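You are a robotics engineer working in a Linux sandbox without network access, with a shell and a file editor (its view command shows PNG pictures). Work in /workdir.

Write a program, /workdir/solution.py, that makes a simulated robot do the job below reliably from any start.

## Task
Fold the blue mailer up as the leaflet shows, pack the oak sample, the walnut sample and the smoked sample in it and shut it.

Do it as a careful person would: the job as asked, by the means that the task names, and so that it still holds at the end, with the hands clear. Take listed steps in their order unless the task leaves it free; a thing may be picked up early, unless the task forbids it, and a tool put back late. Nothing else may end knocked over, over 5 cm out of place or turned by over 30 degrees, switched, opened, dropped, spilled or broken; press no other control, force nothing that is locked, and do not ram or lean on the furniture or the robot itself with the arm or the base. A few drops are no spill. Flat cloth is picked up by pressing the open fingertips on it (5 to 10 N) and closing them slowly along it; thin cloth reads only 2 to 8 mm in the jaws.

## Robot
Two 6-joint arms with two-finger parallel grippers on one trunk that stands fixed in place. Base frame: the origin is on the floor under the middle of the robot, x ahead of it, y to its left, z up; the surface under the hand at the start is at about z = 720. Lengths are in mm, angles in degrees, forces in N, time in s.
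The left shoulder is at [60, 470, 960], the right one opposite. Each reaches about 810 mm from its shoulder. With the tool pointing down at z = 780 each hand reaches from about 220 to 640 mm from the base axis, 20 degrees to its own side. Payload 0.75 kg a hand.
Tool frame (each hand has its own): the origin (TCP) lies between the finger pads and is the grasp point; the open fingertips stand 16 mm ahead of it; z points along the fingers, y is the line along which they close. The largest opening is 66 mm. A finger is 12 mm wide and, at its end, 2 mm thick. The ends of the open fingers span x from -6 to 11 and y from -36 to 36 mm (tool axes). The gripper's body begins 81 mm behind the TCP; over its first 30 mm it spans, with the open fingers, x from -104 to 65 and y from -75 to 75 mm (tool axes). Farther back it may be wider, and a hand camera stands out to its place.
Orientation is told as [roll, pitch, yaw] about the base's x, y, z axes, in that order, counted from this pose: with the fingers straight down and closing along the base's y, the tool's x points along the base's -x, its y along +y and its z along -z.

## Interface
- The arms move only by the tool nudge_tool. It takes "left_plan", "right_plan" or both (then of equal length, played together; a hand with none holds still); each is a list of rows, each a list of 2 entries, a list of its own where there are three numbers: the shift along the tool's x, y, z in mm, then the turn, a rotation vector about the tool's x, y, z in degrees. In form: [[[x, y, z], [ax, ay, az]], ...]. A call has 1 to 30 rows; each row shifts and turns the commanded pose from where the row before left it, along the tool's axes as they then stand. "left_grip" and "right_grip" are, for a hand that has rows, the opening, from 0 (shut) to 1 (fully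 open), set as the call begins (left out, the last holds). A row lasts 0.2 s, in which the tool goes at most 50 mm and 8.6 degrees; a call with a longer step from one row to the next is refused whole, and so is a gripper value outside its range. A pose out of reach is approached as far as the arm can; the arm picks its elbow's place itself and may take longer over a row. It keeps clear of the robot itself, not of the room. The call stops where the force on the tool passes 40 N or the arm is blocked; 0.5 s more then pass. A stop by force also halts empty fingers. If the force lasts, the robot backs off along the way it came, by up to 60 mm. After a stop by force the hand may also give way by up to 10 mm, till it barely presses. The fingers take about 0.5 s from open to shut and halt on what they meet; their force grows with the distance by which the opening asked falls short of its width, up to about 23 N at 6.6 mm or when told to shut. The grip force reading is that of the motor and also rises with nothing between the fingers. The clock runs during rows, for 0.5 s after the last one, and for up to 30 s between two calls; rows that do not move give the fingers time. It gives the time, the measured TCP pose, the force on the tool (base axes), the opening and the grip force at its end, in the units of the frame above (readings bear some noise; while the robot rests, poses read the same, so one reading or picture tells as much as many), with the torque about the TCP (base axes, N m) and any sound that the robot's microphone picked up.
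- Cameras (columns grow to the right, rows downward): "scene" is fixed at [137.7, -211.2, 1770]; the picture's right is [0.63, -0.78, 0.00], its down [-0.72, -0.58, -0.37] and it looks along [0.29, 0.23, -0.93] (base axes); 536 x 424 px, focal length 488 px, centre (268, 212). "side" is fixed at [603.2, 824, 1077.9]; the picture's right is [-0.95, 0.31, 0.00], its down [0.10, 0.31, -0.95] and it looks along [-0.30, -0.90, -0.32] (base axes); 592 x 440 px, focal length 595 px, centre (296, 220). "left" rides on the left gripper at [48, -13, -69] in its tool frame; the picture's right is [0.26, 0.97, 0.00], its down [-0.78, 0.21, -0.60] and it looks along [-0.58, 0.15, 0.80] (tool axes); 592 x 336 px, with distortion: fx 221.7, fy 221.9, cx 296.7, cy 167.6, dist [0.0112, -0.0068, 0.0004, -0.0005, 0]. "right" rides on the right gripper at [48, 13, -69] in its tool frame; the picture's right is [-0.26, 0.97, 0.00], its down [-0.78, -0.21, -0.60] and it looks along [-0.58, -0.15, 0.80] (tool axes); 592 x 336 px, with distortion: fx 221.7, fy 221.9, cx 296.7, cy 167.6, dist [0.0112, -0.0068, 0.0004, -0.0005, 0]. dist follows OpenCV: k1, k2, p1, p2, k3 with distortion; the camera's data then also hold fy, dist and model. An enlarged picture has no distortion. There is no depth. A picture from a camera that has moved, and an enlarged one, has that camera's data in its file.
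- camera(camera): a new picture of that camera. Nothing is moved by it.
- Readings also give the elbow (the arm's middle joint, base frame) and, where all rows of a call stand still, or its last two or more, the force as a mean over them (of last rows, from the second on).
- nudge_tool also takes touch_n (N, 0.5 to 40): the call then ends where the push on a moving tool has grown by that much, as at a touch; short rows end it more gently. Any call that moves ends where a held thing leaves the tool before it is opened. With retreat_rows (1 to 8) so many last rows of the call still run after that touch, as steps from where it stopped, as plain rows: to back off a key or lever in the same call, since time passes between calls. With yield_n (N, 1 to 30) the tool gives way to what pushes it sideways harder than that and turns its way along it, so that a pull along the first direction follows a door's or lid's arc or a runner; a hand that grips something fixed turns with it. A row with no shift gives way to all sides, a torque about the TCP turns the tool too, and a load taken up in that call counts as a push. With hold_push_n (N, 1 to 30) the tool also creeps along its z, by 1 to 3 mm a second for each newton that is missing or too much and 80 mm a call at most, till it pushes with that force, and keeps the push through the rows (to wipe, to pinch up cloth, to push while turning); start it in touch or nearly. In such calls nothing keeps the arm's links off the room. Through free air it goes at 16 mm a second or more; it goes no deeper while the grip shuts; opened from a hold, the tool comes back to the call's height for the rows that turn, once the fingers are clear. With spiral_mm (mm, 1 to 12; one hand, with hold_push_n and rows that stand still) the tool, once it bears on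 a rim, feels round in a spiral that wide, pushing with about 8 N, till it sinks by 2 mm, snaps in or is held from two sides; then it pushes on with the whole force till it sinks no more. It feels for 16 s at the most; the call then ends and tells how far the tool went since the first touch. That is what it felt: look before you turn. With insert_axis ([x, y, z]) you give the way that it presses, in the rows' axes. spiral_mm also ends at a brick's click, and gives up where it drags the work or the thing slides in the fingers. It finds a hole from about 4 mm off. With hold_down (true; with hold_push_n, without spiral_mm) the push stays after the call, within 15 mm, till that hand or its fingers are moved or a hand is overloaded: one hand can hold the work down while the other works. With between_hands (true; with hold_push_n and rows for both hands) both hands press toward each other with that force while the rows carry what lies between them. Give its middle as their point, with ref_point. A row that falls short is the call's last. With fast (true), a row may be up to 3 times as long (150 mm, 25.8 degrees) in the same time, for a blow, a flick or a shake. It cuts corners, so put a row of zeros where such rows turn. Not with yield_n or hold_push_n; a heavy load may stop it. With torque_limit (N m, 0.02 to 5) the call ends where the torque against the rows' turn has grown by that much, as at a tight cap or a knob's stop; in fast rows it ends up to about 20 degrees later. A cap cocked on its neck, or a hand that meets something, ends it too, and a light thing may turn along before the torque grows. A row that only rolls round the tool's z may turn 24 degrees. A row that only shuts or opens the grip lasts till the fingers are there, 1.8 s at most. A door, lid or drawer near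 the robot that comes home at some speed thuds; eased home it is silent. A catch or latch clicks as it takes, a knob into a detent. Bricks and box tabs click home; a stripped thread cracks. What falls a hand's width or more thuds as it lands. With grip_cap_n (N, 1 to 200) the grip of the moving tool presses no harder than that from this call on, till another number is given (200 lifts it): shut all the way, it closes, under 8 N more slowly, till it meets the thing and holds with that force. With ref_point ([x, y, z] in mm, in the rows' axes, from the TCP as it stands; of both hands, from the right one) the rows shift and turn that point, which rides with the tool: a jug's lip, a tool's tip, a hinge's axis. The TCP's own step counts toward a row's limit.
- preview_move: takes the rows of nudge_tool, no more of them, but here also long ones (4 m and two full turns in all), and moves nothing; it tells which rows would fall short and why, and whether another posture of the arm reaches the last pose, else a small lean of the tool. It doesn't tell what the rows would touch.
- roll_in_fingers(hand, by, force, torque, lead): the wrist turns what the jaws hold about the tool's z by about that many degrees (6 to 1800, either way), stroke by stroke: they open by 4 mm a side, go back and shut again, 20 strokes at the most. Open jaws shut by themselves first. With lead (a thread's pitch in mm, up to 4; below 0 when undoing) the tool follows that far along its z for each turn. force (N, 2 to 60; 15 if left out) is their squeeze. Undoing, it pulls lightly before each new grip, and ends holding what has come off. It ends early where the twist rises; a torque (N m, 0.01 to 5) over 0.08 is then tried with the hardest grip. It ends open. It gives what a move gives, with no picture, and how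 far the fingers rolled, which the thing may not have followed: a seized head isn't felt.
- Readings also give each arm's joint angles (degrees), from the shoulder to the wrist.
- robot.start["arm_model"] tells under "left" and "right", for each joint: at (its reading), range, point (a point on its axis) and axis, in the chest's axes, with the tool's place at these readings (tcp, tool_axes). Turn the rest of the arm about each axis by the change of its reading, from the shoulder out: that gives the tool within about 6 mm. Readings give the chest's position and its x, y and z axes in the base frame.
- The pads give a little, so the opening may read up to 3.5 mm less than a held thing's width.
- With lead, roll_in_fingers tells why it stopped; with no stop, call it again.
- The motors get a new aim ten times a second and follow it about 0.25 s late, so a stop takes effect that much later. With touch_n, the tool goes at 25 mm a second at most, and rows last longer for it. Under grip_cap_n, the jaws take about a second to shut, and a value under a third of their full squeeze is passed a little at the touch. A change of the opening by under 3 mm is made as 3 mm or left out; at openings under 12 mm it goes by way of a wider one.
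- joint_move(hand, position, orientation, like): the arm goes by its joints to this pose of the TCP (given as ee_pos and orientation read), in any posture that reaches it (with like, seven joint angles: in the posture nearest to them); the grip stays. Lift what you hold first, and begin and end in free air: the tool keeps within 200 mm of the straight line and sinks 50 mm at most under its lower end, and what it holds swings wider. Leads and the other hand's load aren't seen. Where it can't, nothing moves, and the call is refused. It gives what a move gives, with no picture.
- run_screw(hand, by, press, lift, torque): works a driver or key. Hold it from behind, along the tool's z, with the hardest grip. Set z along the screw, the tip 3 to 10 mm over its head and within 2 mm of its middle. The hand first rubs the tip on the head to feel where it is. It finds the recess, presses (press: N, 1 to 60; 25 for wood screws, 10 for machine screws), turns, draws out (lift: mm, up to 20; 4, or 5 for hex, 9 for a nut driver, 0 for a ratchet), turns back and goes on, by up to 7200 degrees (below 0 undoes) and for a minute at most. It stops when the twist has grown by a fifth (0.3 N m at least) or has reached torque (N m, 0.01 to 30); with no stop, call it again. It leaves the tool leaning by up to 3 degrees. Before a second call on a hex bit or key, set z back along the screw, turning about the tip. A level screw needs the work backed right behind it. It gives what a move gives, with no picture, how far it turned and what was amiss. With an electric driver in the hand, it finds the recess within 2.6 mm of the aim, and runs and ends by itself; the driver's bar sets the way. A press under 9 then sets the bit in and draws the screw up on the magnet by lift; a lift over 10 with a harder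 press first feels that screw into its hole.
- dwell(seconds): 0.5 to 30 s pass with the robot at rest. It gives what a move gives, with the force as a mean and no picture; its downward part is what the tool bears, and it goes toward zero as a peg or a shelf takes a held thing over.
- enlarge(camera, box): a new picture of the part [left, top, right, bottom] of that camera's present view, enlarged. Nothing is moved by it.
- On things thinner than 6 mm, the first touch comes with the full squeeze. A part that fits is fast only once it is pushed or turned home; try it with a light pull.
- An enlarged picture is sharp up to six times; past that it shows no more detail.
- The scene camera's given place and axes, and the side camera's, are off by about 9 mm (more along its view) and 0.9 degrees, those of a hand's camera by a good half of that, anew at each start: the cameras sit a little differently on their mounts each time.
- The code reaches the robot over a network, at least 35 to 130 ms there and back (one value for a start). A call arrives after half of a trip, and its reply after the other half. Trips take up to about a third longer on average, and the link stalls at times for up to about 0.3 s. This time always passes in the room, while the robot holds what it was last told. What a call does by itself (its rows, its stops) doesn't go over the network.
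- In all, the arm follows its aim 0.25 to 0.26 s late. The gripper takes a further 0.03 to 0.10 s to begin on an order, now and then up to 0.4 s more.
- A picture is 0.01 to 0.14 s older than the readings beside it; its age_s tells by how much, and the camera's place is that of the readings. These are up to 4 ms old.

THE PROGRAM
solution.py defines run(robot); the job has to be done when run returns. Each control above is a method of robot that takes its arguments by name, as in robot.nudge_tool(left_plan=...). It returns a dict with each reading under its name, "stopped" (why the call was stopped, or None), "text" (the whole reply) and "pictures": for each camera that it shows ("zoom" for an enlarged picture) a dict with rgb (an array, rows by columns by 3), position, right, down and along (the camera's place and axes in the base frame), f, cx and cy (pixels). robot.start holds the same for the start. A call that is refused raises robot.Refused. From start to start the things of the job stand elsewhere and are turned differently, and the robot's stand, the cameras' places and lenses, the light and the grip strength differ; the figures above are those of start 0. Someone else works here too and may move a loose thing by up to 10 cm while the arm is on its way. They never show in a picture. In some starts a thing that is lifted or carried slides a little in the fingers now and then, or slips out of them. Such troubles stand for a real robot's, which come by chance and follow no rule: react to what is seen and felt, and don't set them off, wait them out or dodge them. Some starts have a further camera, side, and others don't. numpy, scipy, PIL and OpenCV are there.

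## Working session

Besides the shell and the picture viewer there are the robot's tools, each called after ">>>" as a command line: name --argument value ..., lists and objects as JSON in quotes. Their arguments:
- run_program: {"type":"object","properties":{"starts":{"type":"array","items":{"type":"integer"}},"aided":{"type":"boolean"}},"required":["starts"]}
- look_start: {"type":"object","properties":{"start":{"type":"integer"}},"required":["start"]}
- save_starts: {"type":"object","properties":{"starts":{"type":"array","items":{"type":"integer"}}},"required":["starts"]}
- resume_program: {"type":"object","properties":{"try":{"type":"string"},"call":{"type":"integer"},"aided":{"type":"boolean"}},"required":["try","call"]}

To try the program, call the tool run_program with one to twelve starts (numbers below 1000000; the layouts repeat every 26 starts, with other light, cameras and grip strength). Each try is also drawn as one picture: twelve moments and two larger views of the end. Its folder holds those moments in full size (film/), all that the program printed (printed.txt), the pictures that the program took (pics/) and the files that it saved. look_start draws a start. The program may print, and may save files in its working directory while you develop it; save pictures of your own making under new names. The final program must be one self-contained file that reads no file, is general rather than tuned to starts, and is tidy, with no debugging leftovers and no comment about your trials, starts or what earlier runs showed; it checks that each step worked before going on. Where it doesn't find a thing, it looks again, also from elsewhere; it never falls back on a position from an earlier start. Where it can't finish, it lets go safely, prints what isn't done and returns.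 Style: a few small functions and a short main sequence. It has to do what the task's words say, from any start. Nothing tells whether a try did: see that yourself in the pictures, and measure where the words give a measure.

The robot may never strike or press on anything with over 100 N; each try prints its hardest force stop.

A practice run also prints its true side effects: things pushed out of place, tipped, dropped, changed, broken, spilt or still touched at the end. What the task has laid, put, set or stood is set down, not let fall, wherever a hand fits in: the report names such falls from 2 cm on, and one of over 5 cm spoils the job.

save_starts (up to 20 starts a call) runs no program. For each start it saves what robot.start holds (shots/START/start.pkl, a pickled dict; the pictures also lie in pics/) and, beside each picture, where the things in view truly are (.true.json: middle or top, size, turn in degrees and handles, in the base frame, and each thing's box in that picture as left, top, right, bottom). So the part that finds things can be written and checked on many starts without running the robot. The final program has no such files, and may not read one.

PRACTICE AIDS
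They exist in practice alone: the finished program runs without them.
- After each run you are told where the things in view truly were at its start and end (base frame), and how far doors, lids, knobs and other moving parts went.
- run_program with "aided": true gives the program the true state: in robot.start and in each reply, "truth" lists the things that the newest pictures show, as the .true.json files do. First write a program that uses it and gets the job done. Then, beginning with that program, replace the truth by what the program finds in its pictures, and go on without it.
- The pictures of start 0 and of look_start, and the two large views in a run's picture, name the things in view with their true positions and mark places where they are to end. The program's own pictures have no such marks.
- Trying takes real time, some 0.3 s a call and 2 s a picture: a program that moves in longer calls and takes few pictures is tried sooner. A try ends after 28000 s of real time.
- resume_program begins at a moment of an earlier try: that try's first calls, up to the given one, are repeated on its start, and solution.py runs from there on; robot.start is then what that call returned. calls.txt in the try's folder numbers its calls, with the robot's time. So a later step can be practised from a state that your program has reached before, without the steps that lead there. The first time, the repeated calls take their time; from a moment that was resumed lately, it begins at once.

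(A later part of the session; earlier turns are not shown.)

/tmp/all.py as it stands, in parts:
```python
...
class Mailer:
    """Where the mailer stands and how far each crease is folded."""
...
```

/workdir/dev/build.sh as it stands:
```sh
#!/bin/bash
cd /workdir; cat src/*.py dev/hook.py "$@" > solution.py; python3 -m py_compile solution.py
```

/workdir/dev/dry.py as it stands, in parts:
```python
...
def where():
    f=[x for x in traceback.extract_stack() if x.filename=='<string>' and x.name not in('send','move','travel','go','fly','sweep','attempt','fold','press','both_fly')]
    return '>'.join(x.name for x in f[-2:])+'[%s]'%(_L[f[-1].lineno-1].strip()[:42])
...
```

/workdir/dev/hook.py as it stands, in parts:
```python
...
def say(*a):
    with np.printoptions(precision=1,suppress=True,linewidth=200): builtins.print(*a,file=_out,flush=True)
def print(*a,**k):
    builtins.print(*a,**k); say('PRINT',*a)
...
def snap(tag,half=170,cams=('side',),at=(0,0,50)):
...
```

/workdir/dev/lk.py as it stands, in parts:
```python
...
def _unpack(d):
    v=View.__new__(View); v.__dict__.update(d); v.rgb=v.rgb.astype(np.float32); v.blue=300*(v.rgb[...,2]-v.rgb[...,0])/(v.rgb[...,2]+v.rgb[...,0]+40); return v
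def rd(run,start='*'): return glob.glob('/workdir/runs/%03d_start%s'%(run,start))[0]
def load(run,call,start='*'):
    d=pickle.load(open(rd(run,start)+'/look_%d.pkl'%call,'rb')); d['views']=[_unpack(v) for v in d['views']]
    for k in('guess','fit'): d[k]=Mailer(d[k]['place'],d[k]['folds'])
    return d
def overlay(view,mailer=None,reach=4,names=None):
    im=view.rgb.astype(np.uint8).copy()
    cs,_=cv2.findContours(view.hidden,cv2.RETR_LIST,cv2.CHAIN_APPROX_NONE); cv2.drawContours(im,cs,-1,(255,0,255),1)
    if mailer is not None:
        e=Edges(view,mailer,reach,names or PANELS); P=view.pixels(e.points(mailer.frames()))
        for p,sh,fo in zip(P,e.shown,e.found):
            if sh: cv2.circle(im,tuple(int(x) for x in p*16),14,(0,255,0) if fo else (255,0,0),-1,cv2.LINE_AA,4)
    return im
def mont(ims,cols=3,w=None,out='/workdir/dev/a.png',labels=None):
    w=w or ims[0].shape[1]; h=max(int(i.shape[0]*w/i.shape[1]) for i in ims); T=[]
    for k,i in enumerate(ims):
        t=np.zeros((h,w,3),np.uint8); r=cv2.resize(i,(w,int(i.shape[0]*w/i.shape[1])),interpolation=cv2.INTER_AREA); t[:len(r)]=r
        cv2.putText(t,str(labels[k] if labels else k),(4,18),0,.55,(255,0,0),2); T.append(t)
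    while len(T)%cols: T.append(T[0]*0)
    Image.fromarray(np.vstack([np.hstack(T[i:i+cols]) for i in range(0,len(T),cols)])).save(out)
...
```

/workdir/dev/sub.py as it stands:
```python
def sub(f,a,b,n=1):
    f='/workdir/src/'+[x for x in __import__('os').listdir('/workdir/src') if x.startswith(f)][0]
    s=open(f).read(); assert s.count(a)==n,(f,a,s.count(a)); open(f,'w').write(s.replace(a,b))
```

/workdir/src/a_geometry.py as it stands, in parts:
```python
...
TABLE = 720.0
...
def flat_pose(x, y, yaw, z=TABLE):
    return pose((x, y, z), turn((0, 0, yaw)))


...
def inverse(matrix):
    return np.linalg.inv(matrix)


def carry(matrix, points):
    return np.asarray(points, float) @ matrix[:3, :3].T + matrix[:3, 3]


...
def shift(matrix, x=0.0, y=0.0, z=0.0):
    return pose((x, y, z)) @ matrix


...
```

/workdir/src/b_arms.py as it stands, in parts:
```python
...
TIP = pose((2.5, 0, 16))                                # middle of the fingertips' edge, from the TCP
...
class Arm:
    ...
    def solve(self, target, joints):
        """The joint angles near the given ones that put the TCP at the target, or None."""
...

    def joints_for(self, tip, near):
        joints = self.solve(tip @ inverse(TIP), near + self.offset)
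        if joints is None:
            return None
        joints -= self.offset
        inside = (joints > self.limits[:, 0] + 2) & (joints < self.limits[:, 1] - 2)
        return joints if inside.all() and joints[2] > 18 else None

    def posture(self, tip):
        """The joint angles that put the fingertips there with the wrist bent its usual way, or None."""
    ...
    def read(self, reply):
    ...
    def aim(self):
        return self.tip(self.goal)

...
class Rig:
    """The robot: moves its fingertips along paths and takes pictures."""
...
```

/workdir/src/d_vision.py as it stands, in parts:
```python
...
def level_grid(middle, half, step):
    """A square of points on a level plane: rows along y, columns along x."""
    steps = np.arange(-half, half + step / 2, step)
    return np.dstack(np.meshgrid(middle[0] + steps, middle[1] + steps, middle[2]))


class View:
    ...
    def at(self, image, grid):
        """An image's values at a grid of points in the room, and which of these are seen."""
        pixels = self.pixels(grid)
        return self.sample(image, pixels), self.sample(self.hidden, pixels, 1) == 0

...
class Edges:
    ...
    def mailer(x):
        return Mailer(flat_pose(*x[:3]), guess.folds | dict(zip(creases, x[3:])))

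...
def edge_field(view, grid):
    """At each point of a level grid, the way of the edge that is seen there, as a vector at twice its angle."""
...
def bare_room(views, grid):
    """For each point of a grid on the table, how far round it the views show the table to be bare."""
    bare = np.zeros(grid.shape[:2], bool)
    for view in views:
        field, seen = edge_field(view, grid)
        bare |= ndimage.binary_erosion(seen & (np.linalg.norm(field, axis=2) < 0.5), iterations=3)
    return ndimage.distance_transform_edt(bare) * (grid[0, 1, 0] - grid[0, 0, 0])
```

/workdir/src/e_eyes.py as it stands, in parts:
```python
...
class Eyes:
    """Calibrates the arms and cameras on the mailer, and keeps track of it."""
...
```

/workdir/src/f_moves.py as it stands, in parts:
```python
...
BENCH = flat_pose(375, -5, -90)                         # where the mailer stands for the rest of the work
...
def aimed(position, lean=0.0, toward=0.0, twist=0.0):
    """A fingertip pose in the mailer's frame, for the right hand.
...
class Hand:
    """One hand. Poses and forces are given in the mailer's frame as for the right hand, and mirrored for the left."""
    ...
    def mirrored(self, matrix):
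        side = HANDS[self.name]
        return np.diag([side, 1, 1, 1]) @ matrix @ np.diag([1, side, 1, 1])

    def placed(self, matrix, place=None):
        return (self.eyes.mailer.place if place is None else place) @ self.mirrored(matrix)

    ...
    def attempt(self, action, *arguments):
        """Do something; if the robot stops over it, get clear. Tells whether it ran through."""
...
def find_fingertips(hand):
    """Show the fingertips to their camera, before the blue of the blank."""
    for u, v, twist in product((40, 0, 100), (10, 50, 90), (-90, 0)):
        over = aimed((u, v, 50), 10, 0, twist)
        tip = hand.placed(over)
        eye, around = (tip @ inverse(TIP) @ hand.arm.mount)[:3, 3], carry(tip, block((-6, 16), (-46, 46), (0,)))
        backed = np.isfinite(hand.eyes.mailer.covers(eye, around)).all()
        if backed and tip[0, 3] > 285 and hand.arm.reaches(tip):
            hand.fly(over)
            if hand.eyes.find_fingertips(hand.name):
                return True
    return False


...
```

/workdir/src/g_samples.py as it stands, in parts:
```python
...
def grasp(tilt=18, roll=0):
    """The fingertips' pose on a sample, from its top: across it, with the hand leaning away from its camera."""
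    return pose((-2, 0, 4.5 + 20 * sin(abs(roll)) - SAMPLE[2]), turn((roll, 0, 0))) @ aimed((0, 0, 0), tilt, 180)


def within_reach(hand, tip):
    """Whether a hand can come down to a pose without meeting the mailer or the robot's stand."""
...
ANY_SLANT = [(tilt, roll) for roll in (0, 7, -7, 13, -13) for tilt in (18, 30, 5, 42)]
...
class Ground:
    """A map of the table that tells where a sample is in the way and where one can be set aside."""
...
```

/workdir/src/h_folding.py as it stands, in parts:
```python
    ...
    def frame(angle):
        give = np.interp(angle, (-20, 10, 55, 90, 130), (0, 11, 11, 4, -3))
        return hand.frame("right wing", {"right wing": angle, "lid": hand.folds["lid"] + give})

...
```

```bash
cd /workdir; cut -c1-170 runs/050_start38/log.txt | grep -v "hold err" | awk 'NR<14 || /^==/ || /measure|samples|heard|PRINT|right [a-z]|left [a-z]|stop/ {print}' | head -70
```

```text
== #0 t0 real 0 step 0 finding the blank
   #8 tips left True [ 8.6  3.9 -9. ]
   #45 sight left True [1.  0.5 0.7 0.5 1.5 2.4 1.5 1.9 1.2] [ 0.  -0.3  0.6 -1.9 -2.4 -2.9]
   #52 tips right True [ 4.4  1.6 -1.8]
   #70 sight right True [1.  0.5 0.7 0.5 1.5 2.4 1.5 1.9 1.2 0.6 0.5 0.8 0.5 0.5 0.6 0.7 1.8 1.4] [-0.4 -0.2 -0.2  2.  -2.  -1.7]
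== #74 t158 real 62 step 1 making room
#77 t161 look ok E(338,-71,-61.3) tuck=-4 lw=-3 | 566/595 0.6s
           T(330,-74,-62.0 tilt 0) 
#82 samples 1.1s oak(548,242,0) walnut(660,138,-15) smoked(545,-272,23) T oak(539,237,-3) walnut(650,132,-19) smoked(533,-277,21)
#84 t179 left set_aside
#88 measure [657.5 135.  736.  -19.5] guess [660.  137.5 736.  -15. ] T[650.0, 132.0, 728.0, -19.0]
#112 t228 look ok E(338,-71,-61.3) tuck=-6 lw=-4 rw=-2 | 532/562 0.6s
           T(330,-74,-62.0 tilt 0) 
#117 samples 1.2s oak(548,242,0) walnut(560,358,30) smoked(545,-272,23) T oak(539,237,-3) walnut(553,354,25) smoked(533,-277,21)
== #119 t245 real 97 step 2 raising the back wall
#142 t280 right lift_back 0
== #167 t346 real 148 step 3 raising the front wall
#190 t379 right lift_front 0
== #215 t431 real 192 step 4 creasing them
#225 t442 right crease_front 0
#262 t514 right crease_back 0
== #288 t587 real 273 step 5 folding the ears in
#303 t606 right swing_ear 0
#313 t640 right swing_ear 0
#341 t707 left swing_ear 0
#352 t741 left swing_ear 0
== #364 t778 real 390 step 6 making the side walls
#364 t778 left right_back 0
#373 t802 left raise_side 0
#392 t840 left close_side
   #410 heard: click
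#427 t912 right raise_side 0
#445 t948 right close_side
   #463 heard: click
== #470 t1003 real 528 step 7 packing the oak sample
#475 samples 1.0s oak(548,242,0) walnut(560,358,30) smoked(545,-272,23) T oak(539,237,-3) walnut(553,354,25) smoked(533,-277,21)
#479 t1021 left stow oak
#483 measure [545. 240. 736.  -3.] guess [547.5 242.5 736.    0. ] T[539.0, 237.0, 728.0, -3.0]
#501 measure [386.   31.7 739.    0. ] guess [384.5  28.7 739.   -1.1] T[379.0, 31.0, 731.0, -1.0]
== #502 t1060 real 550 step 8 packing the walnut sample
#507 samples 1.0s walnut(560,358,30) smoked(545,-272,23) T oak(379,31,-1) walnut(553,354,25) smoked(533,-277,21)
#511 t1078 left stow walnut
#514 measure [559.  356.5 736.   25.5] guess [560.  357.5 736.   30. ] T[553.0, 354.0, 728.0, 25.0]
#532 measure [385.  -17.5 739.   -1.5] guess [383.  -20.5 739.   -1.1] T[378.0, -18.0, 731.0, -2.0]
== #533 t1118 real 573 step 9 packing the smoked sample
#538 samples 0.9s smoked(545,-272,23) T oak(377,35,-4) walnut(378,-18,-2) smoked(533,-277,21)
#540 t1136 right set_aside
PRINT set aside: there is no room to set a sample aside
#551 samples 1.0s smoked(545,-272,23) T oak(377,35,-4) walnut(378,-18,-2) smoked(533,-277,21)
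#553 t1161 right set_aside
PRINT set aside: there is no room to set a sample aside
#564 samples 1.0s smoked(545,-272,23) T oak(377,35,-4) walnut(378,-18,-2) smoked(533,-277,21)
#566 t1186 right set_aside
PRINT set aside: there is no room to set a sample aside
#577 samples 1.0s smoked(545,-272,23) T oak(377,35,-4) walnut(378,-18,-2) smoked(533,-277,21)
#579 t1211 right set_aside
PRINT set aside: there is no room to set a sample aside
#590 samples 1.0s smoked(545,-272,23) T oak(377,35,-4) walnut(378,-18,-2) smoked(533,-277,21)
#592 t1236 right set_aside
PRINT set aside: there is no room to set a sample aside
#603 samples 1.0s smoked(545,-272,23) T oak(377,35,-4) walnut(378,-18,-2) smoked(533,-277,21)
#605 t1261 right set_aside
PRINT set aside: there is no room to set a sample aside
PRINT Stopped, because the smoked sample does not get into the box. Not done: packing the smoked sample; bending the tuck flap and the wings; shutting the lid
== end #621 t1283 real 634
```

```bash
cd /workdir; cat >> dev/lk.py <<'EOF'
class FakeRobot:
    class Refused(Exception): pass
def restore(run,start,call):
    st=pickle.load(open(rd(run,start)+'/ck_%d.pkl'%call,'rb')); r=FakeRobot(); r.start=pickle.load(open(glob.glob('/workdir/runs/*/start_%s.pkl'%st['origin'])[0],'rb'))
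    e=Eyes(Rig(r))
    for n,a in e.rig.arms.items(): a.__dict__.update(st['arms'][n])
    e.__dict__.update(st['eyes']); e.scene=_unpack(st['scene']); e.mailer=Mailer(st['mailer']['place'],st['mailer']['folds'])
    l,r=Hand('left',e),Hand('right',e); l.other,r.other=r,l
    return l,r
EOF
cat > dev/t1.py <<'EOF'
exec(open('/workdir/dev/lk.py').read())
l,r=restore(50,29,307); hand=r; print(r.arm.limits.T, r.arm.offset)
ear='right back ear'; side=1
def behind(angle):
    twist = np.interp(angle, (-30, 60, 150), (5, -22, -35)) if side > 0 else np.interp(angle, (0, 150), (-10, 2))
    return aimed(carry(hand.frame(ear, {ear: angle}), (117, side * 67.5, -5)), 45, twist, twist)
j=r.arm.posture(hand.placed(behind(-50)))
for a in range(-50,165,15):
    t=hand.placed(behind(a)); j=r.arm.solve(t@inverse(TIP),j+r.arm.offset)-r.arm.offset; print(a,t[:3,3],j)
l,r=restore(50,38,533)
top=flat_pose(545,-272,23,736)
for way in (top,top@flat_pose(0,0,180,0)):
  for s in ANY_SLANT[:8]:
    tip=way@grasp(*s); print(s,[r.arm.posture(shift(tip,z=h)) for h in(0,100)],within_reach(r,tip))
EOF
python3 dev/t1.py
```

```text
[[-175. -104.    2. -175. -105. -175.]
 [ 175.   70.  178.  175.  126.  175.]] [-0.2 -0.3  0.4  0.7 -0.3  2.6]
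-50 [ 451.4 -110.3  736.4] [  27.8   47.1   93.3   70.3   43.1 -124.3]
-35 [ 446.1 -117.   736.6] [  27.4   46.2   95.5   71.3   43.  -126.2]
-20 [ 439.3 -122.1  736.8] [  27.6   44.4   99.7   75.9   40.4 -128.9]
-5 [ 431.4 -125.3  737.1] [  28.6   42.3  104.6   83.4   36.9 -132.6]
10 [ 422.9 -126.3  737.5] [  30.    40.6  109.    92.1   33.7 -137.1]
25 [ 414.5 -125.1  737.8] [  32.    39.1  112.8  102.    30.8 -142.1]
40 [ 406.6 -121.7  738.1] [  34.5   37.9  115.7  113.1   28.4 -147.7]
55 [ 399.9 -116.5  738.4] [  37.4   37.1  117.8  125.1   26.2 -153.6]
70 [ 394.8 -109.7  738.6] [  39.9   36.8  118.6  133.9   24.8 -157.9]
85 [ 391.7 -101.7  738.7] [  42.1   36.8  118.5  140.7   23.5 -161.1]
100 [390.7 -93.3 738.8] [  44.1   37.1  117.7  147.3   22.1 -164.1]
115 [391.9 -84.8 738.7] [  45.8   37.6  116.5  153.6   20.6 -167.1]
130 [395.2 -77.  738.6] [  47.1   38.2  114.9  159.7   19.1 -170.2]
145 [400.5 -70.3 738.4] [  48.1   38.9  113.   165.8   17.6 -173.7]
160 [407.3 -65.2 738.2] [  48.2   39.7  111.   166.8   16.3 -174. ]
(18, 0) [None, None] False
(30, 0) [None, None] False
(5, 0) [None, None] False
(42, 0) [None, array([ 22.3,  24.6, 114.7, 136.8,   3.1,  41.9])] False
(18, 7) [array([ 19.3,  41.9,  94.2,  15.1,  29.7, 164.6]), array([ 19.3,  30. ,  92.9,  10.2,  42.5, 170.5])] True
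(30, 7) [array([ 19.2,  39.7, 104.8,  51. ,  12.2, 128.9]), array([ 19.2,  25.9, 104.8,  20.6,  23.5, 160.3])] False
(5, 7) [array([ 19.6,  47.6,  79.6,   7.6,  51.1, 172. ]), None] False
(42, 7) [array([ 19.3,  40.4, 112.8, 149.2,  18.6,  31.1]), array([ 19.3,  24.5, 114.5,  90.9,   9.9,  90.3])] False
(18, 0) [None, array([ 22.7,  63.7,  29. ,  -2.3, 107.8,   0.9])] False
(30, 0) [None, None] False
(5, 0) [array([22.6, 56.1, 62.2, -2.1, 69.2,  0.9]), array([22.6, 46.8, 59.8, -2.1, 80.9,  0.9])] True
(42, 0) [None, None] False
(18, 7) [None, array([ 25.1,  63.8,  28.6,  -8.4, 108.3,   3.6])] False
(30, 7) [None, None] False
(5, 7) [array([25.4, 56. , 62.1, -9.4, 69.8,  7. ]), array([25.4, 46.9, 59.6, -9. , 81.4,  5.5])] True
(42, 7) [None, None] False
```

```bash
cd /workdir; cat > dev/t1.py <<'EOF'
exec(open('/workdir/dev/lk.py').read())
l,r=restore(50,38,533)
d=pickle.load(open(rd(50,38)+'/survey_538.pkl','rb')); views=[_unpack(v) for v in d['views']]
g=Ground(views,BENCH)
im=np.dstack([np.clip(g.bare*8,0,255),np.clip(g.free*8,0,255),(g.bare>14)*120]).astype(np.uint8)
im=im.transpose(1,0,2)[::-1,::-1]
mont([overlay(v) for v in views]+[np.ascontiguousarray(im)],2,700)
l,r=restore(50,29,307); hand=r
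ear='right back ear'
for lean in (40,45,50):
  for tw in (-35,-30,-25,-20):
    print(lean,tw,[hand.arm.solve(hand.placed(aimed(carry(hand.frame(ear, {ear: a}), (117, 67.5, -5)), lean, tw, tw))@inverse(TIP),np.array([45,38,115,150,20,-165.]))[3:].round() for a in (100,130,160)])
EOF
python3 dev/t1.py
```

```text
40 -35 [array([ 162.,   12., -167.]), array([ 163.,   10., -167.]), array([ 157.,    8., -160.])]
40 -30 [array([ 143.,   13., -153.]), array([ 140.,   11., -149.]), array([ 131.,   10., -140.])]
40 -25 [array([ 127.,   15., -143.]), array([ 122.,   14., -137.]), array([ 113.,   13., -128.])]
40 -20 [array([ 113.,   18., -135.]), array([ 109.,   16., -129.]), array([ 101.,   16., -121.])]
45 -35 [array([ 168.,   21., -173.]), array([ 169.,   18., -173.]), array([ 167.,   16., -171.])]
45 -30 [array([ 154.,   21., -165.]), array([ 154.,   19., -164.]), array([ 150.,   17., -160.])]
45 -25 [array([ 141.,   22., -157.]), array([ 140.,   20., -155.]), array([ 135.,   19., -150.])]
45 -20 [array([ 128.,   24., -151.]), array([ 126.,   22., -147.]), array([ 121.,   21., -142.])]
50 -35 [array([ 170.,   29., -176.]), array([ 172.,   27., -176.]), array([ 171.,   25., -175.])]
50 -30 [array([ 159.,   30., -170.]), array([ 159.,   27., -170.]), array([ 158.,   25., -167.])]
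50 -25 [array([ 147.,   30., -165.]), array([ 147.,   28., -163.]), array([ 145.,   26., -160.])]
50 -20 [array([ 136.,   31., -160.]), array([ 136.,   29., -158.]), array([ 133.,   28., -154.])]
```

View /workdir/dev/a.png

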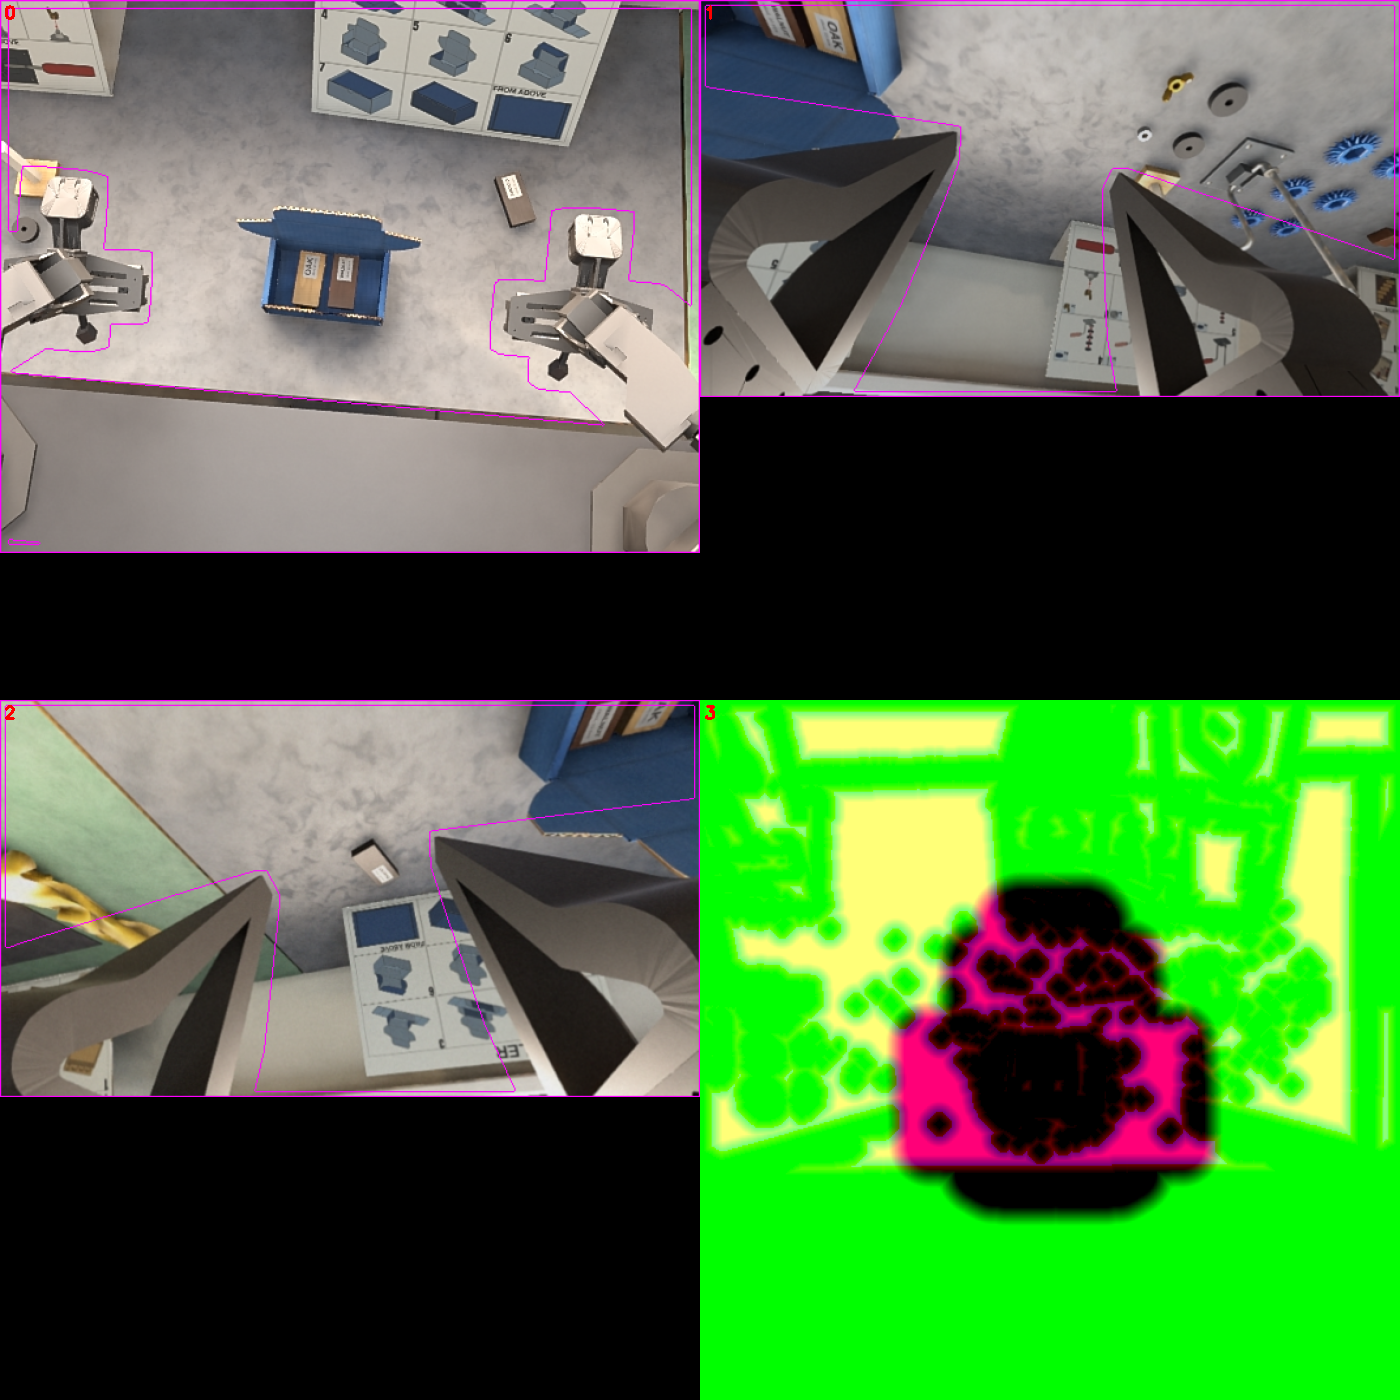

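```bash
cd /workdir; cat > dev/t1.py <<'EOF'
exec(open('/workdir/dev/lk.py').read())
fs=[sorted(glob.glob(d+'/survey_*.pkl'),key=lambda f:int(f.split('_')[-1][:-4]))[0] for d in sorted(glob.glob('/workdir/runs/0[45]*')) if glob.glob(d+'/survey_*.pkl')]
ims=[];lab=[]
grid=level_grid((430,0,TABLE),500,2.5)
for f in fs[-6:]:
    d=pickle.load(open(f,'rb')); views=[_unpack(v) for v in d['views']]
    m=np.min([np.where(s,np.linalg.norm(fl,axis=2),1) for fl,s in (edge_field(v,grid) for v in views)],axis=0)
    out=[]
    for th in (0.5,0.75,0.87):
        bare=np.zeros(grid.shape[:2],bool)
        for v in views:
            fl,s=edge_field(v,grid); bare|=ndimage.binary_erosion(s&(np.linalg.norm(fl,axis=2)<th),iterations=3)
        out.append(bare)
    rgb=views[0].at(views[0].rgb,grid)[0]
    im=rgb.copy()
    for b,c in zip(out,((0,255,0),(255,255,0),(255,0,0))): im[~b]=0.6*rgb[~b]+0.4*np.array(c)
    im=np.ascontiguousarray(im.astype(np.uint8).transpose(1,0,2)[::-1,::-1])[80:310]
    ims.append(im); lab.append(f.split('/')[-2])
mont(ims,2,800,labels=lab)
EOF
python3 dev/t1.py
```

```text
(no output)
```

View /workdir/dev/a.png

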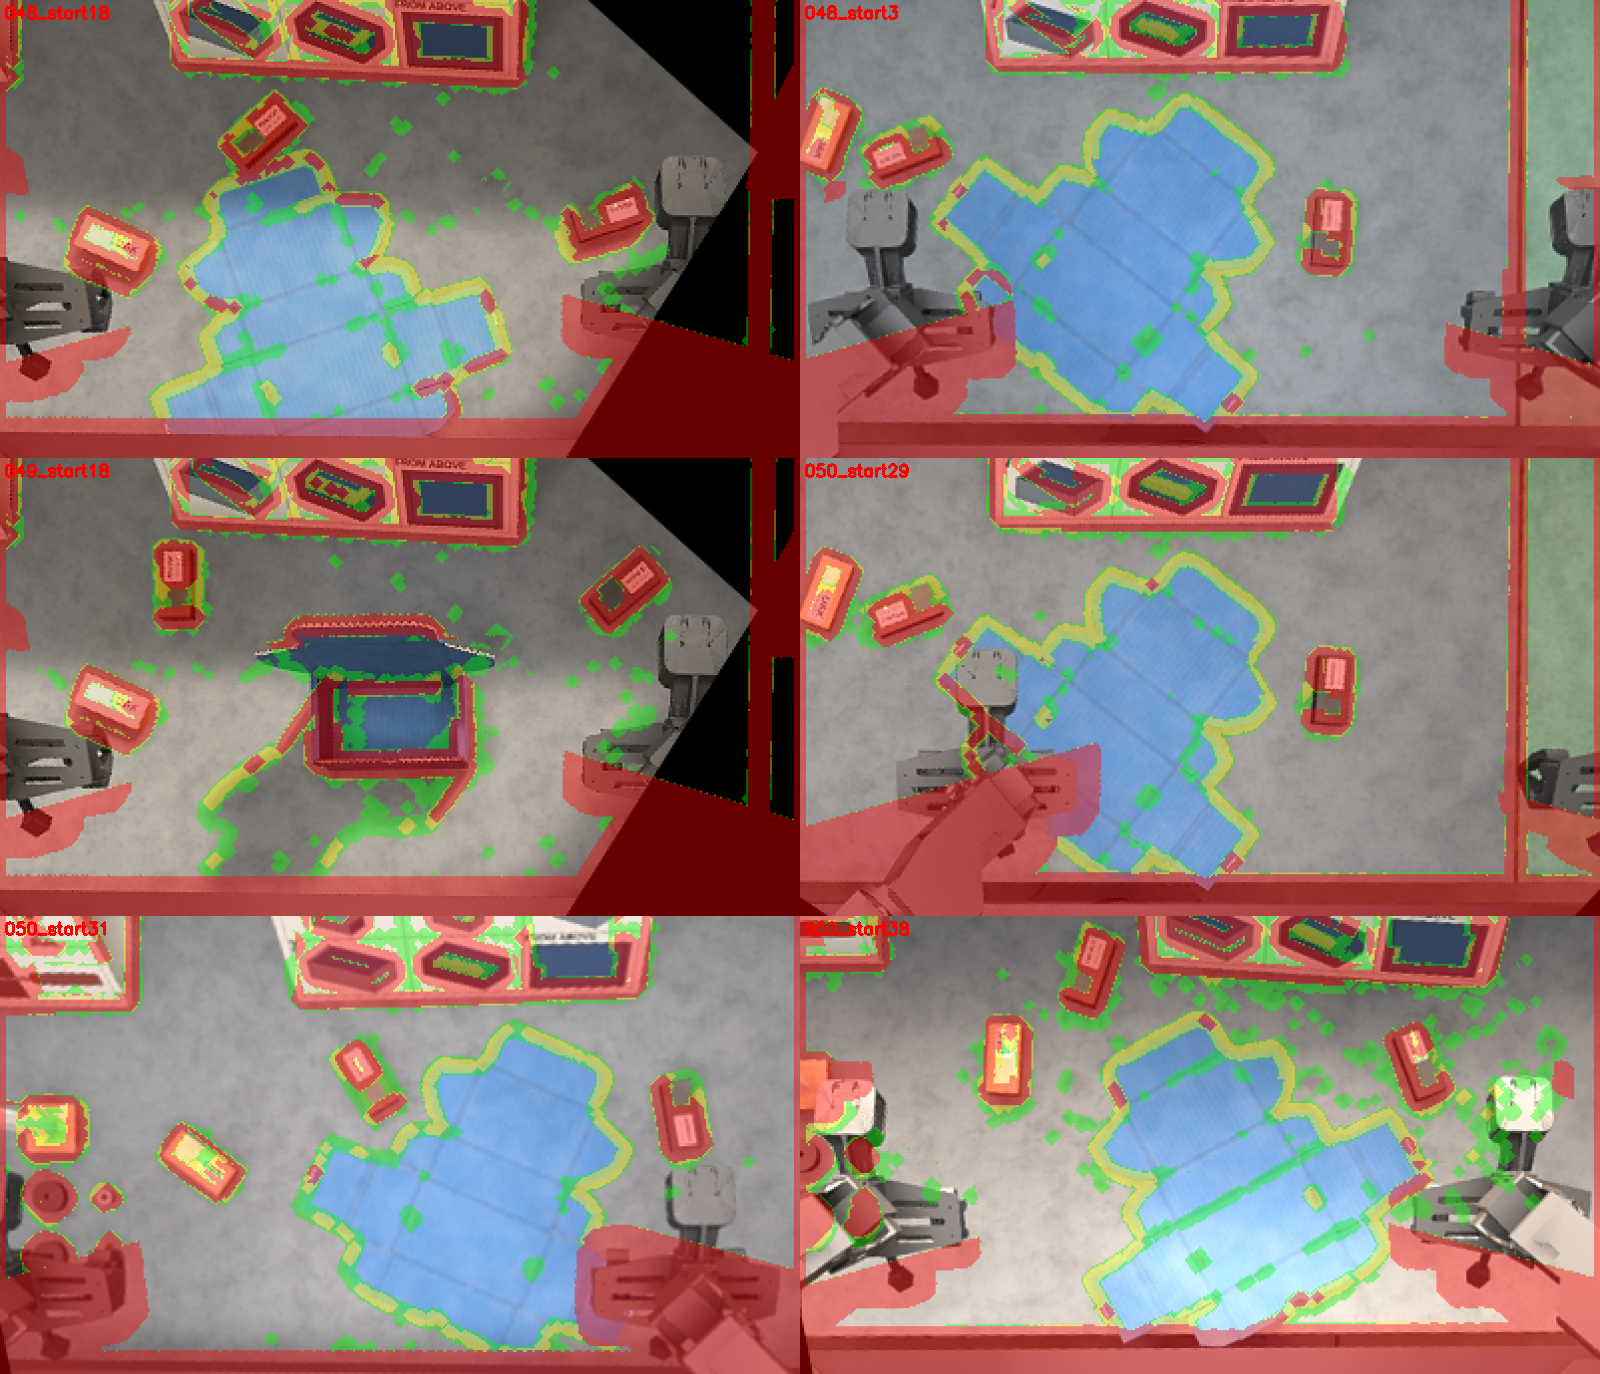

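```bash
cd /workdir; cat > dev/s1.py <<'EOF'
exec(open('/workdir/dev/sub.py').read())
sub('d','np.linalg.norm(field, axis=2) < 0.5','np.linalg.norm(field, axis=2) < 0.75')
sub('b','''    def joints_for(self, tip, near):
        joints = self.solve(tip @ inverse(TIP), near + self.offset)
        if joints is None:
            return None
        joints -= self.offset
        inside = (joints > self.limits[:, 0] + 2) & (joints < self.limits[:, 1] - 2)
        return joints if inside.all() and joints[2] > 18 else None
''','''    def joints_for(self, tip, near):
        """The joint angles near the given ones for the fingertips, or None. The last roll may fall a little short."""
        joints = self.solve(tip @ inverse(TIP), near + self.offset)
        if joints is None:
            return None
        allowed = np.clip(joints - self.offset, self.limits[:, 0] + 2, self.limits[:, 1] - 2)
        short = np.abs(joints - self.offset - allowed)
        return allowed if short[:5].max() < 0.01 and short[5] < 12 and allowed[2] > 18 else None
''')
sub('h','(5, -22, -35)','(5, -22, -30)')
sub('f','''    for u, v, twist in product((40, 0, 100), (10, 50, 90), (-90, 0)):
        over = aimed((u, v, 50), 10, 0, twist)
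''','''    for lean, u, v, twist in product((10, 30), (40, 0, 100, 160), (10, 50, 90, -20), (-90, 0)):
        over = aimed((u, v, 50), lean, 0, twist)
''')
EOF
python3 dev/s1.py; for k in $(seq 0 25); do echo "L$k: $(python3 dev/dry.py $k 0 0 | tr '\n' '|' | cut -c1-330)"; done
```

```text
L0: == 0 cal 0s 0|True True|end 137s 27|
L1: == 0 cal 0s 0|True True|end 136s 27|
L2: == 0 cal 0s 0|True True|end 145s 29|
L3: == 0 cal 0s 0|True True|end 145s 29|
L4: == 0 cal 0s 0|True True|end 139s 28|
L5: == 0 cal 0s 0|True True|end 139s 28|
L6: == 0 cal 0s 0|True True|end 141s 28|
L7: == 0 cal 0s 0|True True|end 140s 28|
L8: == 0 cal 0s 0|True True|end 136s 28|
L9: == 0 cal 0s 0|True True|end 138s 27|
L10: == 0 cal 0s 0|True True|end 145s 28|
L11: == 0 cal 0s 0|True True|end 138s 28|
L12: == 0 cal 0s 0|True True|end 137s 28|
L13: == 0 cal 0s 0|True True|end 141s 29|
L14: == 0 cal 0s 0|True True|end 137s 28|
L15: == 0 cal 0s 0|True True|end 137s 28|
L16: == 0 cal 0s 0|True True|end 146s 29|
L17: == 0 cal 0s 0|True True|end 137s 28|
L18: == 0 cal 0s 0|True True|end 143s 28|
L19: == 0 cal 0s 0|True True|end 137s 28|
L20: == 0 cal 0s 0|True True|end 136s 27|
L21: == 0 cal 0s 0|True True|end 138s 28|
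L22: == 0 cal 0s 0|True True|end 140s 27|
L23: == 0 cal 0s 0|True True|end 138s 27|
L24: == 0 cal 0s 0|True True|end 138s 28|
L25: == 0 cal 0s 0|True True|end 137s 27|
```

```bash
cd /workdir; python3 dev/dry.py 12 | cut -c1-200
```

```text
== 0 cal 0s 0
True True
== 1 making room 137s 28
  pick walnut left [650. 131. -19.] [ -0. -30.   0.]
  put [560. 310. 736.  -0.]
== 2 raising the back wall 215s 53
raise_back>lift_back[hand.sweep(under, 1, 92, 10, arc_push(1, 1] hands 22 D405/f+
raise_back>lift_back[hand.sweep(under, 92, 35)] hands 23 D405/f+
== 3 raising the front wall 301s 82
lift_front>catch_edge[hand.fly(at(edge + 7 * outward + (0, 0, 70] hands 27 D405/f-
lift_front>catch_edge[hand.sweep(partial(at, edge), 0, top, 4, g] hands 17 D405/rail
lift_front>catch_edge[hand.sweep(partial(at, edge), top, 15, 5, ] hands 18 D405/rail
lift_front>catch_edge[hand.go([at(edge + 14 * outward, 15), at(e] q5 13 right
lift_front>catch_edge[hand.go(at(edge - 5 * outward + (0, 0, 1.8] hands 27 D405/rail
raise_front>lift_front[hand.sweep(under, 2, 105, 10, arc_push(-1,] hands 19 D405/D405
raise_front>lift_front[hand.sweep(under, 105, 45)] hands 21 D405/D405
raise_front>lift_front[hand.go(shift(under(45), 30, -4, 70))] hands 28 D405/f-
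== 4 creasing them 373s 110
crease_walls>crease_back[hand.sweep(low, 132, top, 0.8, push, 6)] card 5 right rail/right wing
== 5 folding the ears in 501s 156
swing_ear>swing_flap[hand.go([shift(pose_at(start), 55, 0, 10),] card 1 right D405/right wing
swing_ear>swing_flap[hand.sweep(pose_at, start, top, 6, push_at] card 1 right rail/right wing
swing_ear>swing_flap[hand.sweep(pose_at, top, 70)] card 4 right rail/right wing
swing_ear>swing_flap[hand.sweep(pose_at, start, top, 6, push_at] card 3 right rail/right wing
swing_ear>swing_flap[hand.sweep(pose_at, top, 70)] card -1 right rail/right wing
swing_ear>swing_flap[hand.go([shift(pose_at(start), 55, 0, 10),] card 1 left D405/left wing
swing_ear>swing_flap[hand.sweep(pose_at, start, top, 6, push_at] card 1 left rail/left wing
swing_ear>swing_flap[hand.sweep(pose_at, top, 70)] card 4 left rail/left wing
swing_ear>swing_flap[hand.sweep(pose_at, start, top, 6, push_at] card 3 left rail/left wing
swing_ear>swing_flap[hand.sweep(pose_at, top, 70)] card -1 left rail/left wing
== 6 making the side walls 660s 203
close_side>latch_side[hand.go(astride(85, 4, 0), 1, (0, 0, -8))] card 6 left cam/left wing
close_side>latch_side[hand.press(STILL)] card 6 left cam/left wing
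grip>grip[self.send({name: [np.eye(4)] * rows for na] card 6 left cam/left wing
close_side>roll_side[hand.go([rolled(angle) for angle in (15, 3] card 5 right cam/right wing
close_side>roll_side[hand.go([rolled(90), astride(43, 48, 60, 8] card 5 right cam/right wing
close_side>latch_side[hand.go(astride(90 - width, height, width)] card 5 right cam/right wing
close_side>latch_side[hand.go(astride(90 - width, height, width)] card 4 right cam/right wing
close_side>latch_side[hand.go(astride(85, 14, 0), 2, width=0)] card 4 right cam/right wing
grip>grip[self.send({name: [np.eye(4)] * rows for na] card 4 right cam/right wing
close_side>latch_side[hand.go(astride(85, 4, 0), 1, (0, 0, -8))] card 4 right cam/right wing
close_side>latch_side[hand.press(STILL)] card 4 right cam/right wing
close_side>latch_side[hand.go([astride(40, 14, 62), astride(40, ] card 5 right cam/right wing
close_side>latch_side[hand.go(astride(190, 120, 62), 30)] card 6 right cam/tuck
== 7 packing the oak sample 846s 279
  pick oak left [539. 237.  -3.] [ -0. -18.   0.]
  put [378.  20. 739.   0.]
== 8 packing the walnut sample 897s 298
  pick walnut left [560. 310.  -0.] [ -0. -18.   0.]
  put [378. -30. 739.   0.]
== 9 packing the smoked sample 952s 317
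  pick smoked right [ 533. -277.   20.] [ -0. -18.   0.]
stow>pick[rig.travel({name: shift(top @ grip, z=CARR] q6 2 right
stow>pick[rig.move({name: shift(top @ grip, z=60)})] q6 2 right
stow>pick[rig.move({name: shift(tip, z=22)})] q6 2 right
stow>pick[rig.move({name: tip}, 6)] q6 2 right
grip>grip[self.send({name: [np.eye(4)] * rows for na] q6 2 right
stow>pick[rig.move({name: shift(tip, z=CARRYING)}, 1] q6 2 right
pack>stow[hand.rig.travel({hand.name: hand.eyes.mail] q6 4 right
  put [378.  -5. 755.   0.]
== 10 bending the tuck flap and the wings 1004s 336
bend_flaps>pinch_wall[hand.go(way_in[-1], 8)] card 4 right rail/right wing
grip>grip[self.send({name: [np.eye(4)] * rows for na] card 4 right rail/right wing
bend_flaps>pinch_wall[hand.press((0, 0, -force))] card 4 right rail/right wing
bend_flaps>unpinch_wall[hand.press(STILL)] card 4 right rail/right wing
== 11 shutting the lid 1162s 385
shut_lid>crease_lid[hand.sweep(behind, start, top, 5, lambda a] card -12 right rail/tuck
shut_lid>crease_lid[hand.sweep(behind, top, 30, 6)] card -8 right rail/tuck
shut_lid>tuck_in[hand.go(path, 3, (0, 0, -3))] card -4 right cam/tuck
shut_lid>tuck_in[hand.press((0, 0, -10))] card -4 right cam/tuck
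shut_lid>tuck_in[hand.press(STILL)] card -4 right cam/tuck
shut_lid>tuck_in[hand.go(shift(path[-1], z=20), 2)] card -3 right cam/tuck
end 1257s 421
```

```bash
cd /workdir; cp src/h_folding.py /tmp/h.py; for v in "45 -35" "45 -30" "49 -30" "52 -30"; do set -- $v; sed -e "s/(5, -22, -30)/(5, -22, $2)/; s/side \* 67.5, -5)), 45, twist/side * 67.5, -5)), $1, twist/" /tmp/h.py > src/h_folding.py; echo "--- $v"; python3 dev/dry.py 12 2 5 | sed -n '/== 5/,$p' | grep "right " | cut -c1-200; done; cp /tmp/h.py src/h_folding.py
```

```text
--- 45 -35
swing_ear>swing_flap[hand.go([shift(pose_at(start), 55, 0, 10),] card 1 right D405/right wing
swing_ear>swing_flap[hand.sweep(pose_at, start, top, 6, push_at] card 3 right D405/tuck
swing_ear>swing_flap[hand.sweep(pose_at, top, 70)] card 6 right D405/tuck
swing_ear>swing_flap[hand.sweep(pose_at, start, top, 6, push_at] card 3 right rail/right wing
swing_ear>swing_flap[hand.sweep(pose_at, top, 70)] card -1 right rail/right wing
--- 45 -30
swing_ear>swing_flap[hand.go([shift(pose_at(start), 55, 0, 10),] card 1 right D405/right wing
swing_ear>swing_flap[hand.sweep(pose_at, start, top, 6, push_at] card 1 right rail/right wing
swing_ear>swing_flap[hand.sweep(pose_at, top, 70)] card 4 right rail/right wing
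swing_ear>swing_flap[hand.sweep(pose_at, start, top, 6, push_at] card 3 right rail/right wing
swing_ear>swing_flap[hand.sweep(pose_at, top, 70)] card -1 right rail/right wing
--- 49 -30
swing_ear>swing_flap[hand.go([shift(pose_at(start), 55, 0, 10),] card 5 right D405/right wing
swing_ear>swing_flap[hand.sweep(pose_at, start, top, 6, push_at] card 5 right rail/right front ear
swing_ear>swing_flap[hand.sweep(pose_at, start, top, 6, push_at] q6 8 right; card 3 right rail/right wing
swing_ear>swing_flap[hand.sweep(pose_at, top, 70)] card 4 right rail/right wing
--- 52 -30
swing_ear>swing_flap[hand.sweep(pose_at, start, top, 6, push_at] card 2 right rail/right front ear
swing_ear>swing_flap[hand.sweep(pose_at, top, 70)] card 4 right rail/right front ear
swing_ear>swing_flap[hand.sweep(pose_at, start, top, 6, push_at] q6 5 right; card 3 right rail/right wing
swing_ear>swing_flap[hand.sweep(pose_at, top, 70)] card 5 right rail/right wing
```

```bash
cd /workdir; sed -i "s/side \* 67.5, -5)), 45, twist/side * 67.5, -5)), 48, twist/" src/h_folding.py; cat > dev/x.py <<'EOF'
RESUME=(50,470,31); UPTO=6
def FIRST(l,r):
    r.rig.heard=''; r.attempt(close_side); snap('end',130)
_go=Hand.go
def _go2(self,*a,**k):
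    _go(self,*a,**k); f=traceback.extract_stack()[-2]
    if f.name in('raise_side','roll_side','latch_side','tuck_in'): snap('%s_%d'%(f.name,f.lineno),110,('side',self.name),(60,0,40)); say('      err',(self.at()-self.mirrored(inverse(self.eyes.mailer.place)@self.arm.aim()))[:3,3],'w',self.arm.width)
Hand.go=_go2
EOF
dev/build.sh dev/x.py; python3 -c "
import pickle,glob
print(pickle.load(open(glob.glob('runs/050_start31/start_*.pkl')[0],'rb'))['pictures'].keys())"
```

```text
dict_keys(['scene', 'right', 'left', 'side'])
```

>>> resume_program --try "050_start31" --call 470 --aided true

```text
start 31: the program ran to its end; ended at 1103 s after 47 calls; force stops 0; side effects: none; picture: runs/051_start31/film.png
truly, at the start (base frame, mm): blue mailer middle [320.0, -88.0, 721.0], turned -113.0 degrees; oak sample middle [417.0, 249.0, 728.0], turned -126.0 degrees; blue mailer inside top [323.0, -89.0, 723.0], turned -113.0 degrees; walnut sample middle [523.0, 43.0, 728.0], turned 32.0 degrees; smoked sample middle [481.0, -346.0, 728.0], turned -169.0 degrees; blue mailer left inner wall middle [392.0, 83.0, 721.0], turned to -0.0 degrees (shut 90.0, open 0.0); blue mailer left wall top middle [379.0, 53.0, 721.0], turned to -0.0 degrees (shut 90.0, open 0.0); blue mailer left front ear middle [288.0, 43.0, 721.0], turned to -0.0 degrees (shut 90.0, open 0.0); blue mailer right back ear middle [352.0, -218.0, 721.0], turned to 0.0 degrees (shut 90.0, open 0.0); blue mailer left outer wall middle [366.0, 22.0, 721.0], turned to -0.0 degrees (shut 90.0, open 0.0); blue mailer right lid wing middle [431.0, -243.0, 721.0], turned to 0.0 degrees (shut 90.0, open 0.0); blue mailer right outer wall middle [273.0, -197.0, 721.0], turned to -0.0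 degrees (shut 90.0, open 0.0); blue mailer back wall middle [395.0, -120.0, 721.0], turned to -0.0 degrees (shut 90.0, open 0.0); blue mailer right wall top middle [260.0, -228.0, 721.0], turned to -0.0 degrees (shut 90.0, open 0.0); blue mailer lid middle [469.0, -151.0, 721.0], turned to -0.0 degrees (shut 90.0, open 0.0); blue mailer right inner wall middle [247.0, -259.0, 721.0], turned to -0.0 degrees (shut 90.0, open 0.0)
truly, at the end (base frame, mm): blue mailer middle [377.0, 19.0, 721.0], turned -89.0 degrees; oak sample middle [546.0, 205.0, 728.0], turned -179.0 degrees; blue mailer inside top [381.0, 20.0, 723.0], turned -89.0 degrees; walnut sample middle [554.0, -422.0, 728.0], turned 25.0 degrees; smoked sample middle [481.0, -346.0, 728.0], turned -169.0 degrees; blue mailer right wall top middle [380.0, -105.0, 773.0], turned to 56.3 degrees (shut 90.0, open 0.0); blue mailer right lid wing middle [433.0, -79.0, 833.0], turned to 0.8 degrees (shut 90.0, open 0.0); blue mailer right inner wall middle [380.0, -77.0, 788.0], turned to 47.1 degrees (shut 90.0, open 0.0); blue mailer left lid wing middle [428.0, 120.0, 832.0], turned to 1.2 degrees (shut 90.0, open 0.0); blue mailer right outer wall middle [380.0, -88.0, 746.0], turned to 51.9 degrees (shut 90.0, open 0.0); blue mailer right front ear middle [350.0, -66.0, 751.0], turned to 88.9 degrees (shut 90.0, open 0.0); blue mailer right back ear middle [409.0, -66.0, 751.0], turned to 87.4 degrees (shut 90.0, open 0.0); blue mailer left wall top middle [376.0, 105.0, 783.0], turned to 82.8 degrees (shut 90.0, open 0.0); steel collar middle [373.0, 370.0, 725.0], turned 180.0 degrees; brass wing nut middle [298.0, 368.0, 730.0], turned -20.0 degrees; blue mailer left outer wall middle [376.0, 108.0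, 752.0], turned to 89.6 degrees (shut 90.0, open 0.0)
truly, parts that move: blue mailer left inner wall turns from 90 (shut) to 0 (open) degrees: -0 at the start, -0 to 109 on the way, 96.4 at the end; blue mailer left wall top turns from 90 (shut) to 0 (open) degrees: -0 at the start, -0.6 to 97.8 on the way, 82.8 at the end; blue mailer left front ear turns from 90 (shut) to 0 (open) degrees: -0 at the start, -34.1 to 160.6 on the way, 89.4 at the end; blue mailer right back ear turns from 90 (shut) to 0 (open) degrees: 0 at the start, -36.2 to 149.9 on the way, 87.4 at the end; blue mailer left outer wall turns from 90 (shut) to 0 (open) degrees: -0 at the start, -0.6 to 90.5 on the way, 89.6 at the end; blue mailer right lid wing turns from 90 (shut) to 0 (open) degrees: 0 at the start, 0 to 11 on the way, 0.8 at the end; blue mailer right outer wall turns from 90 (shut) to 0 (open) degrees: -0 at the start, -0 to 90.4 on the way, 51.9 at the end; blue mailer back wall turns from 90 (shut) to 0 (open) degrees: -0 at the start, -0 to 150.4 on the way, 89 at the end
The mailer is folded, packed and shut.
```

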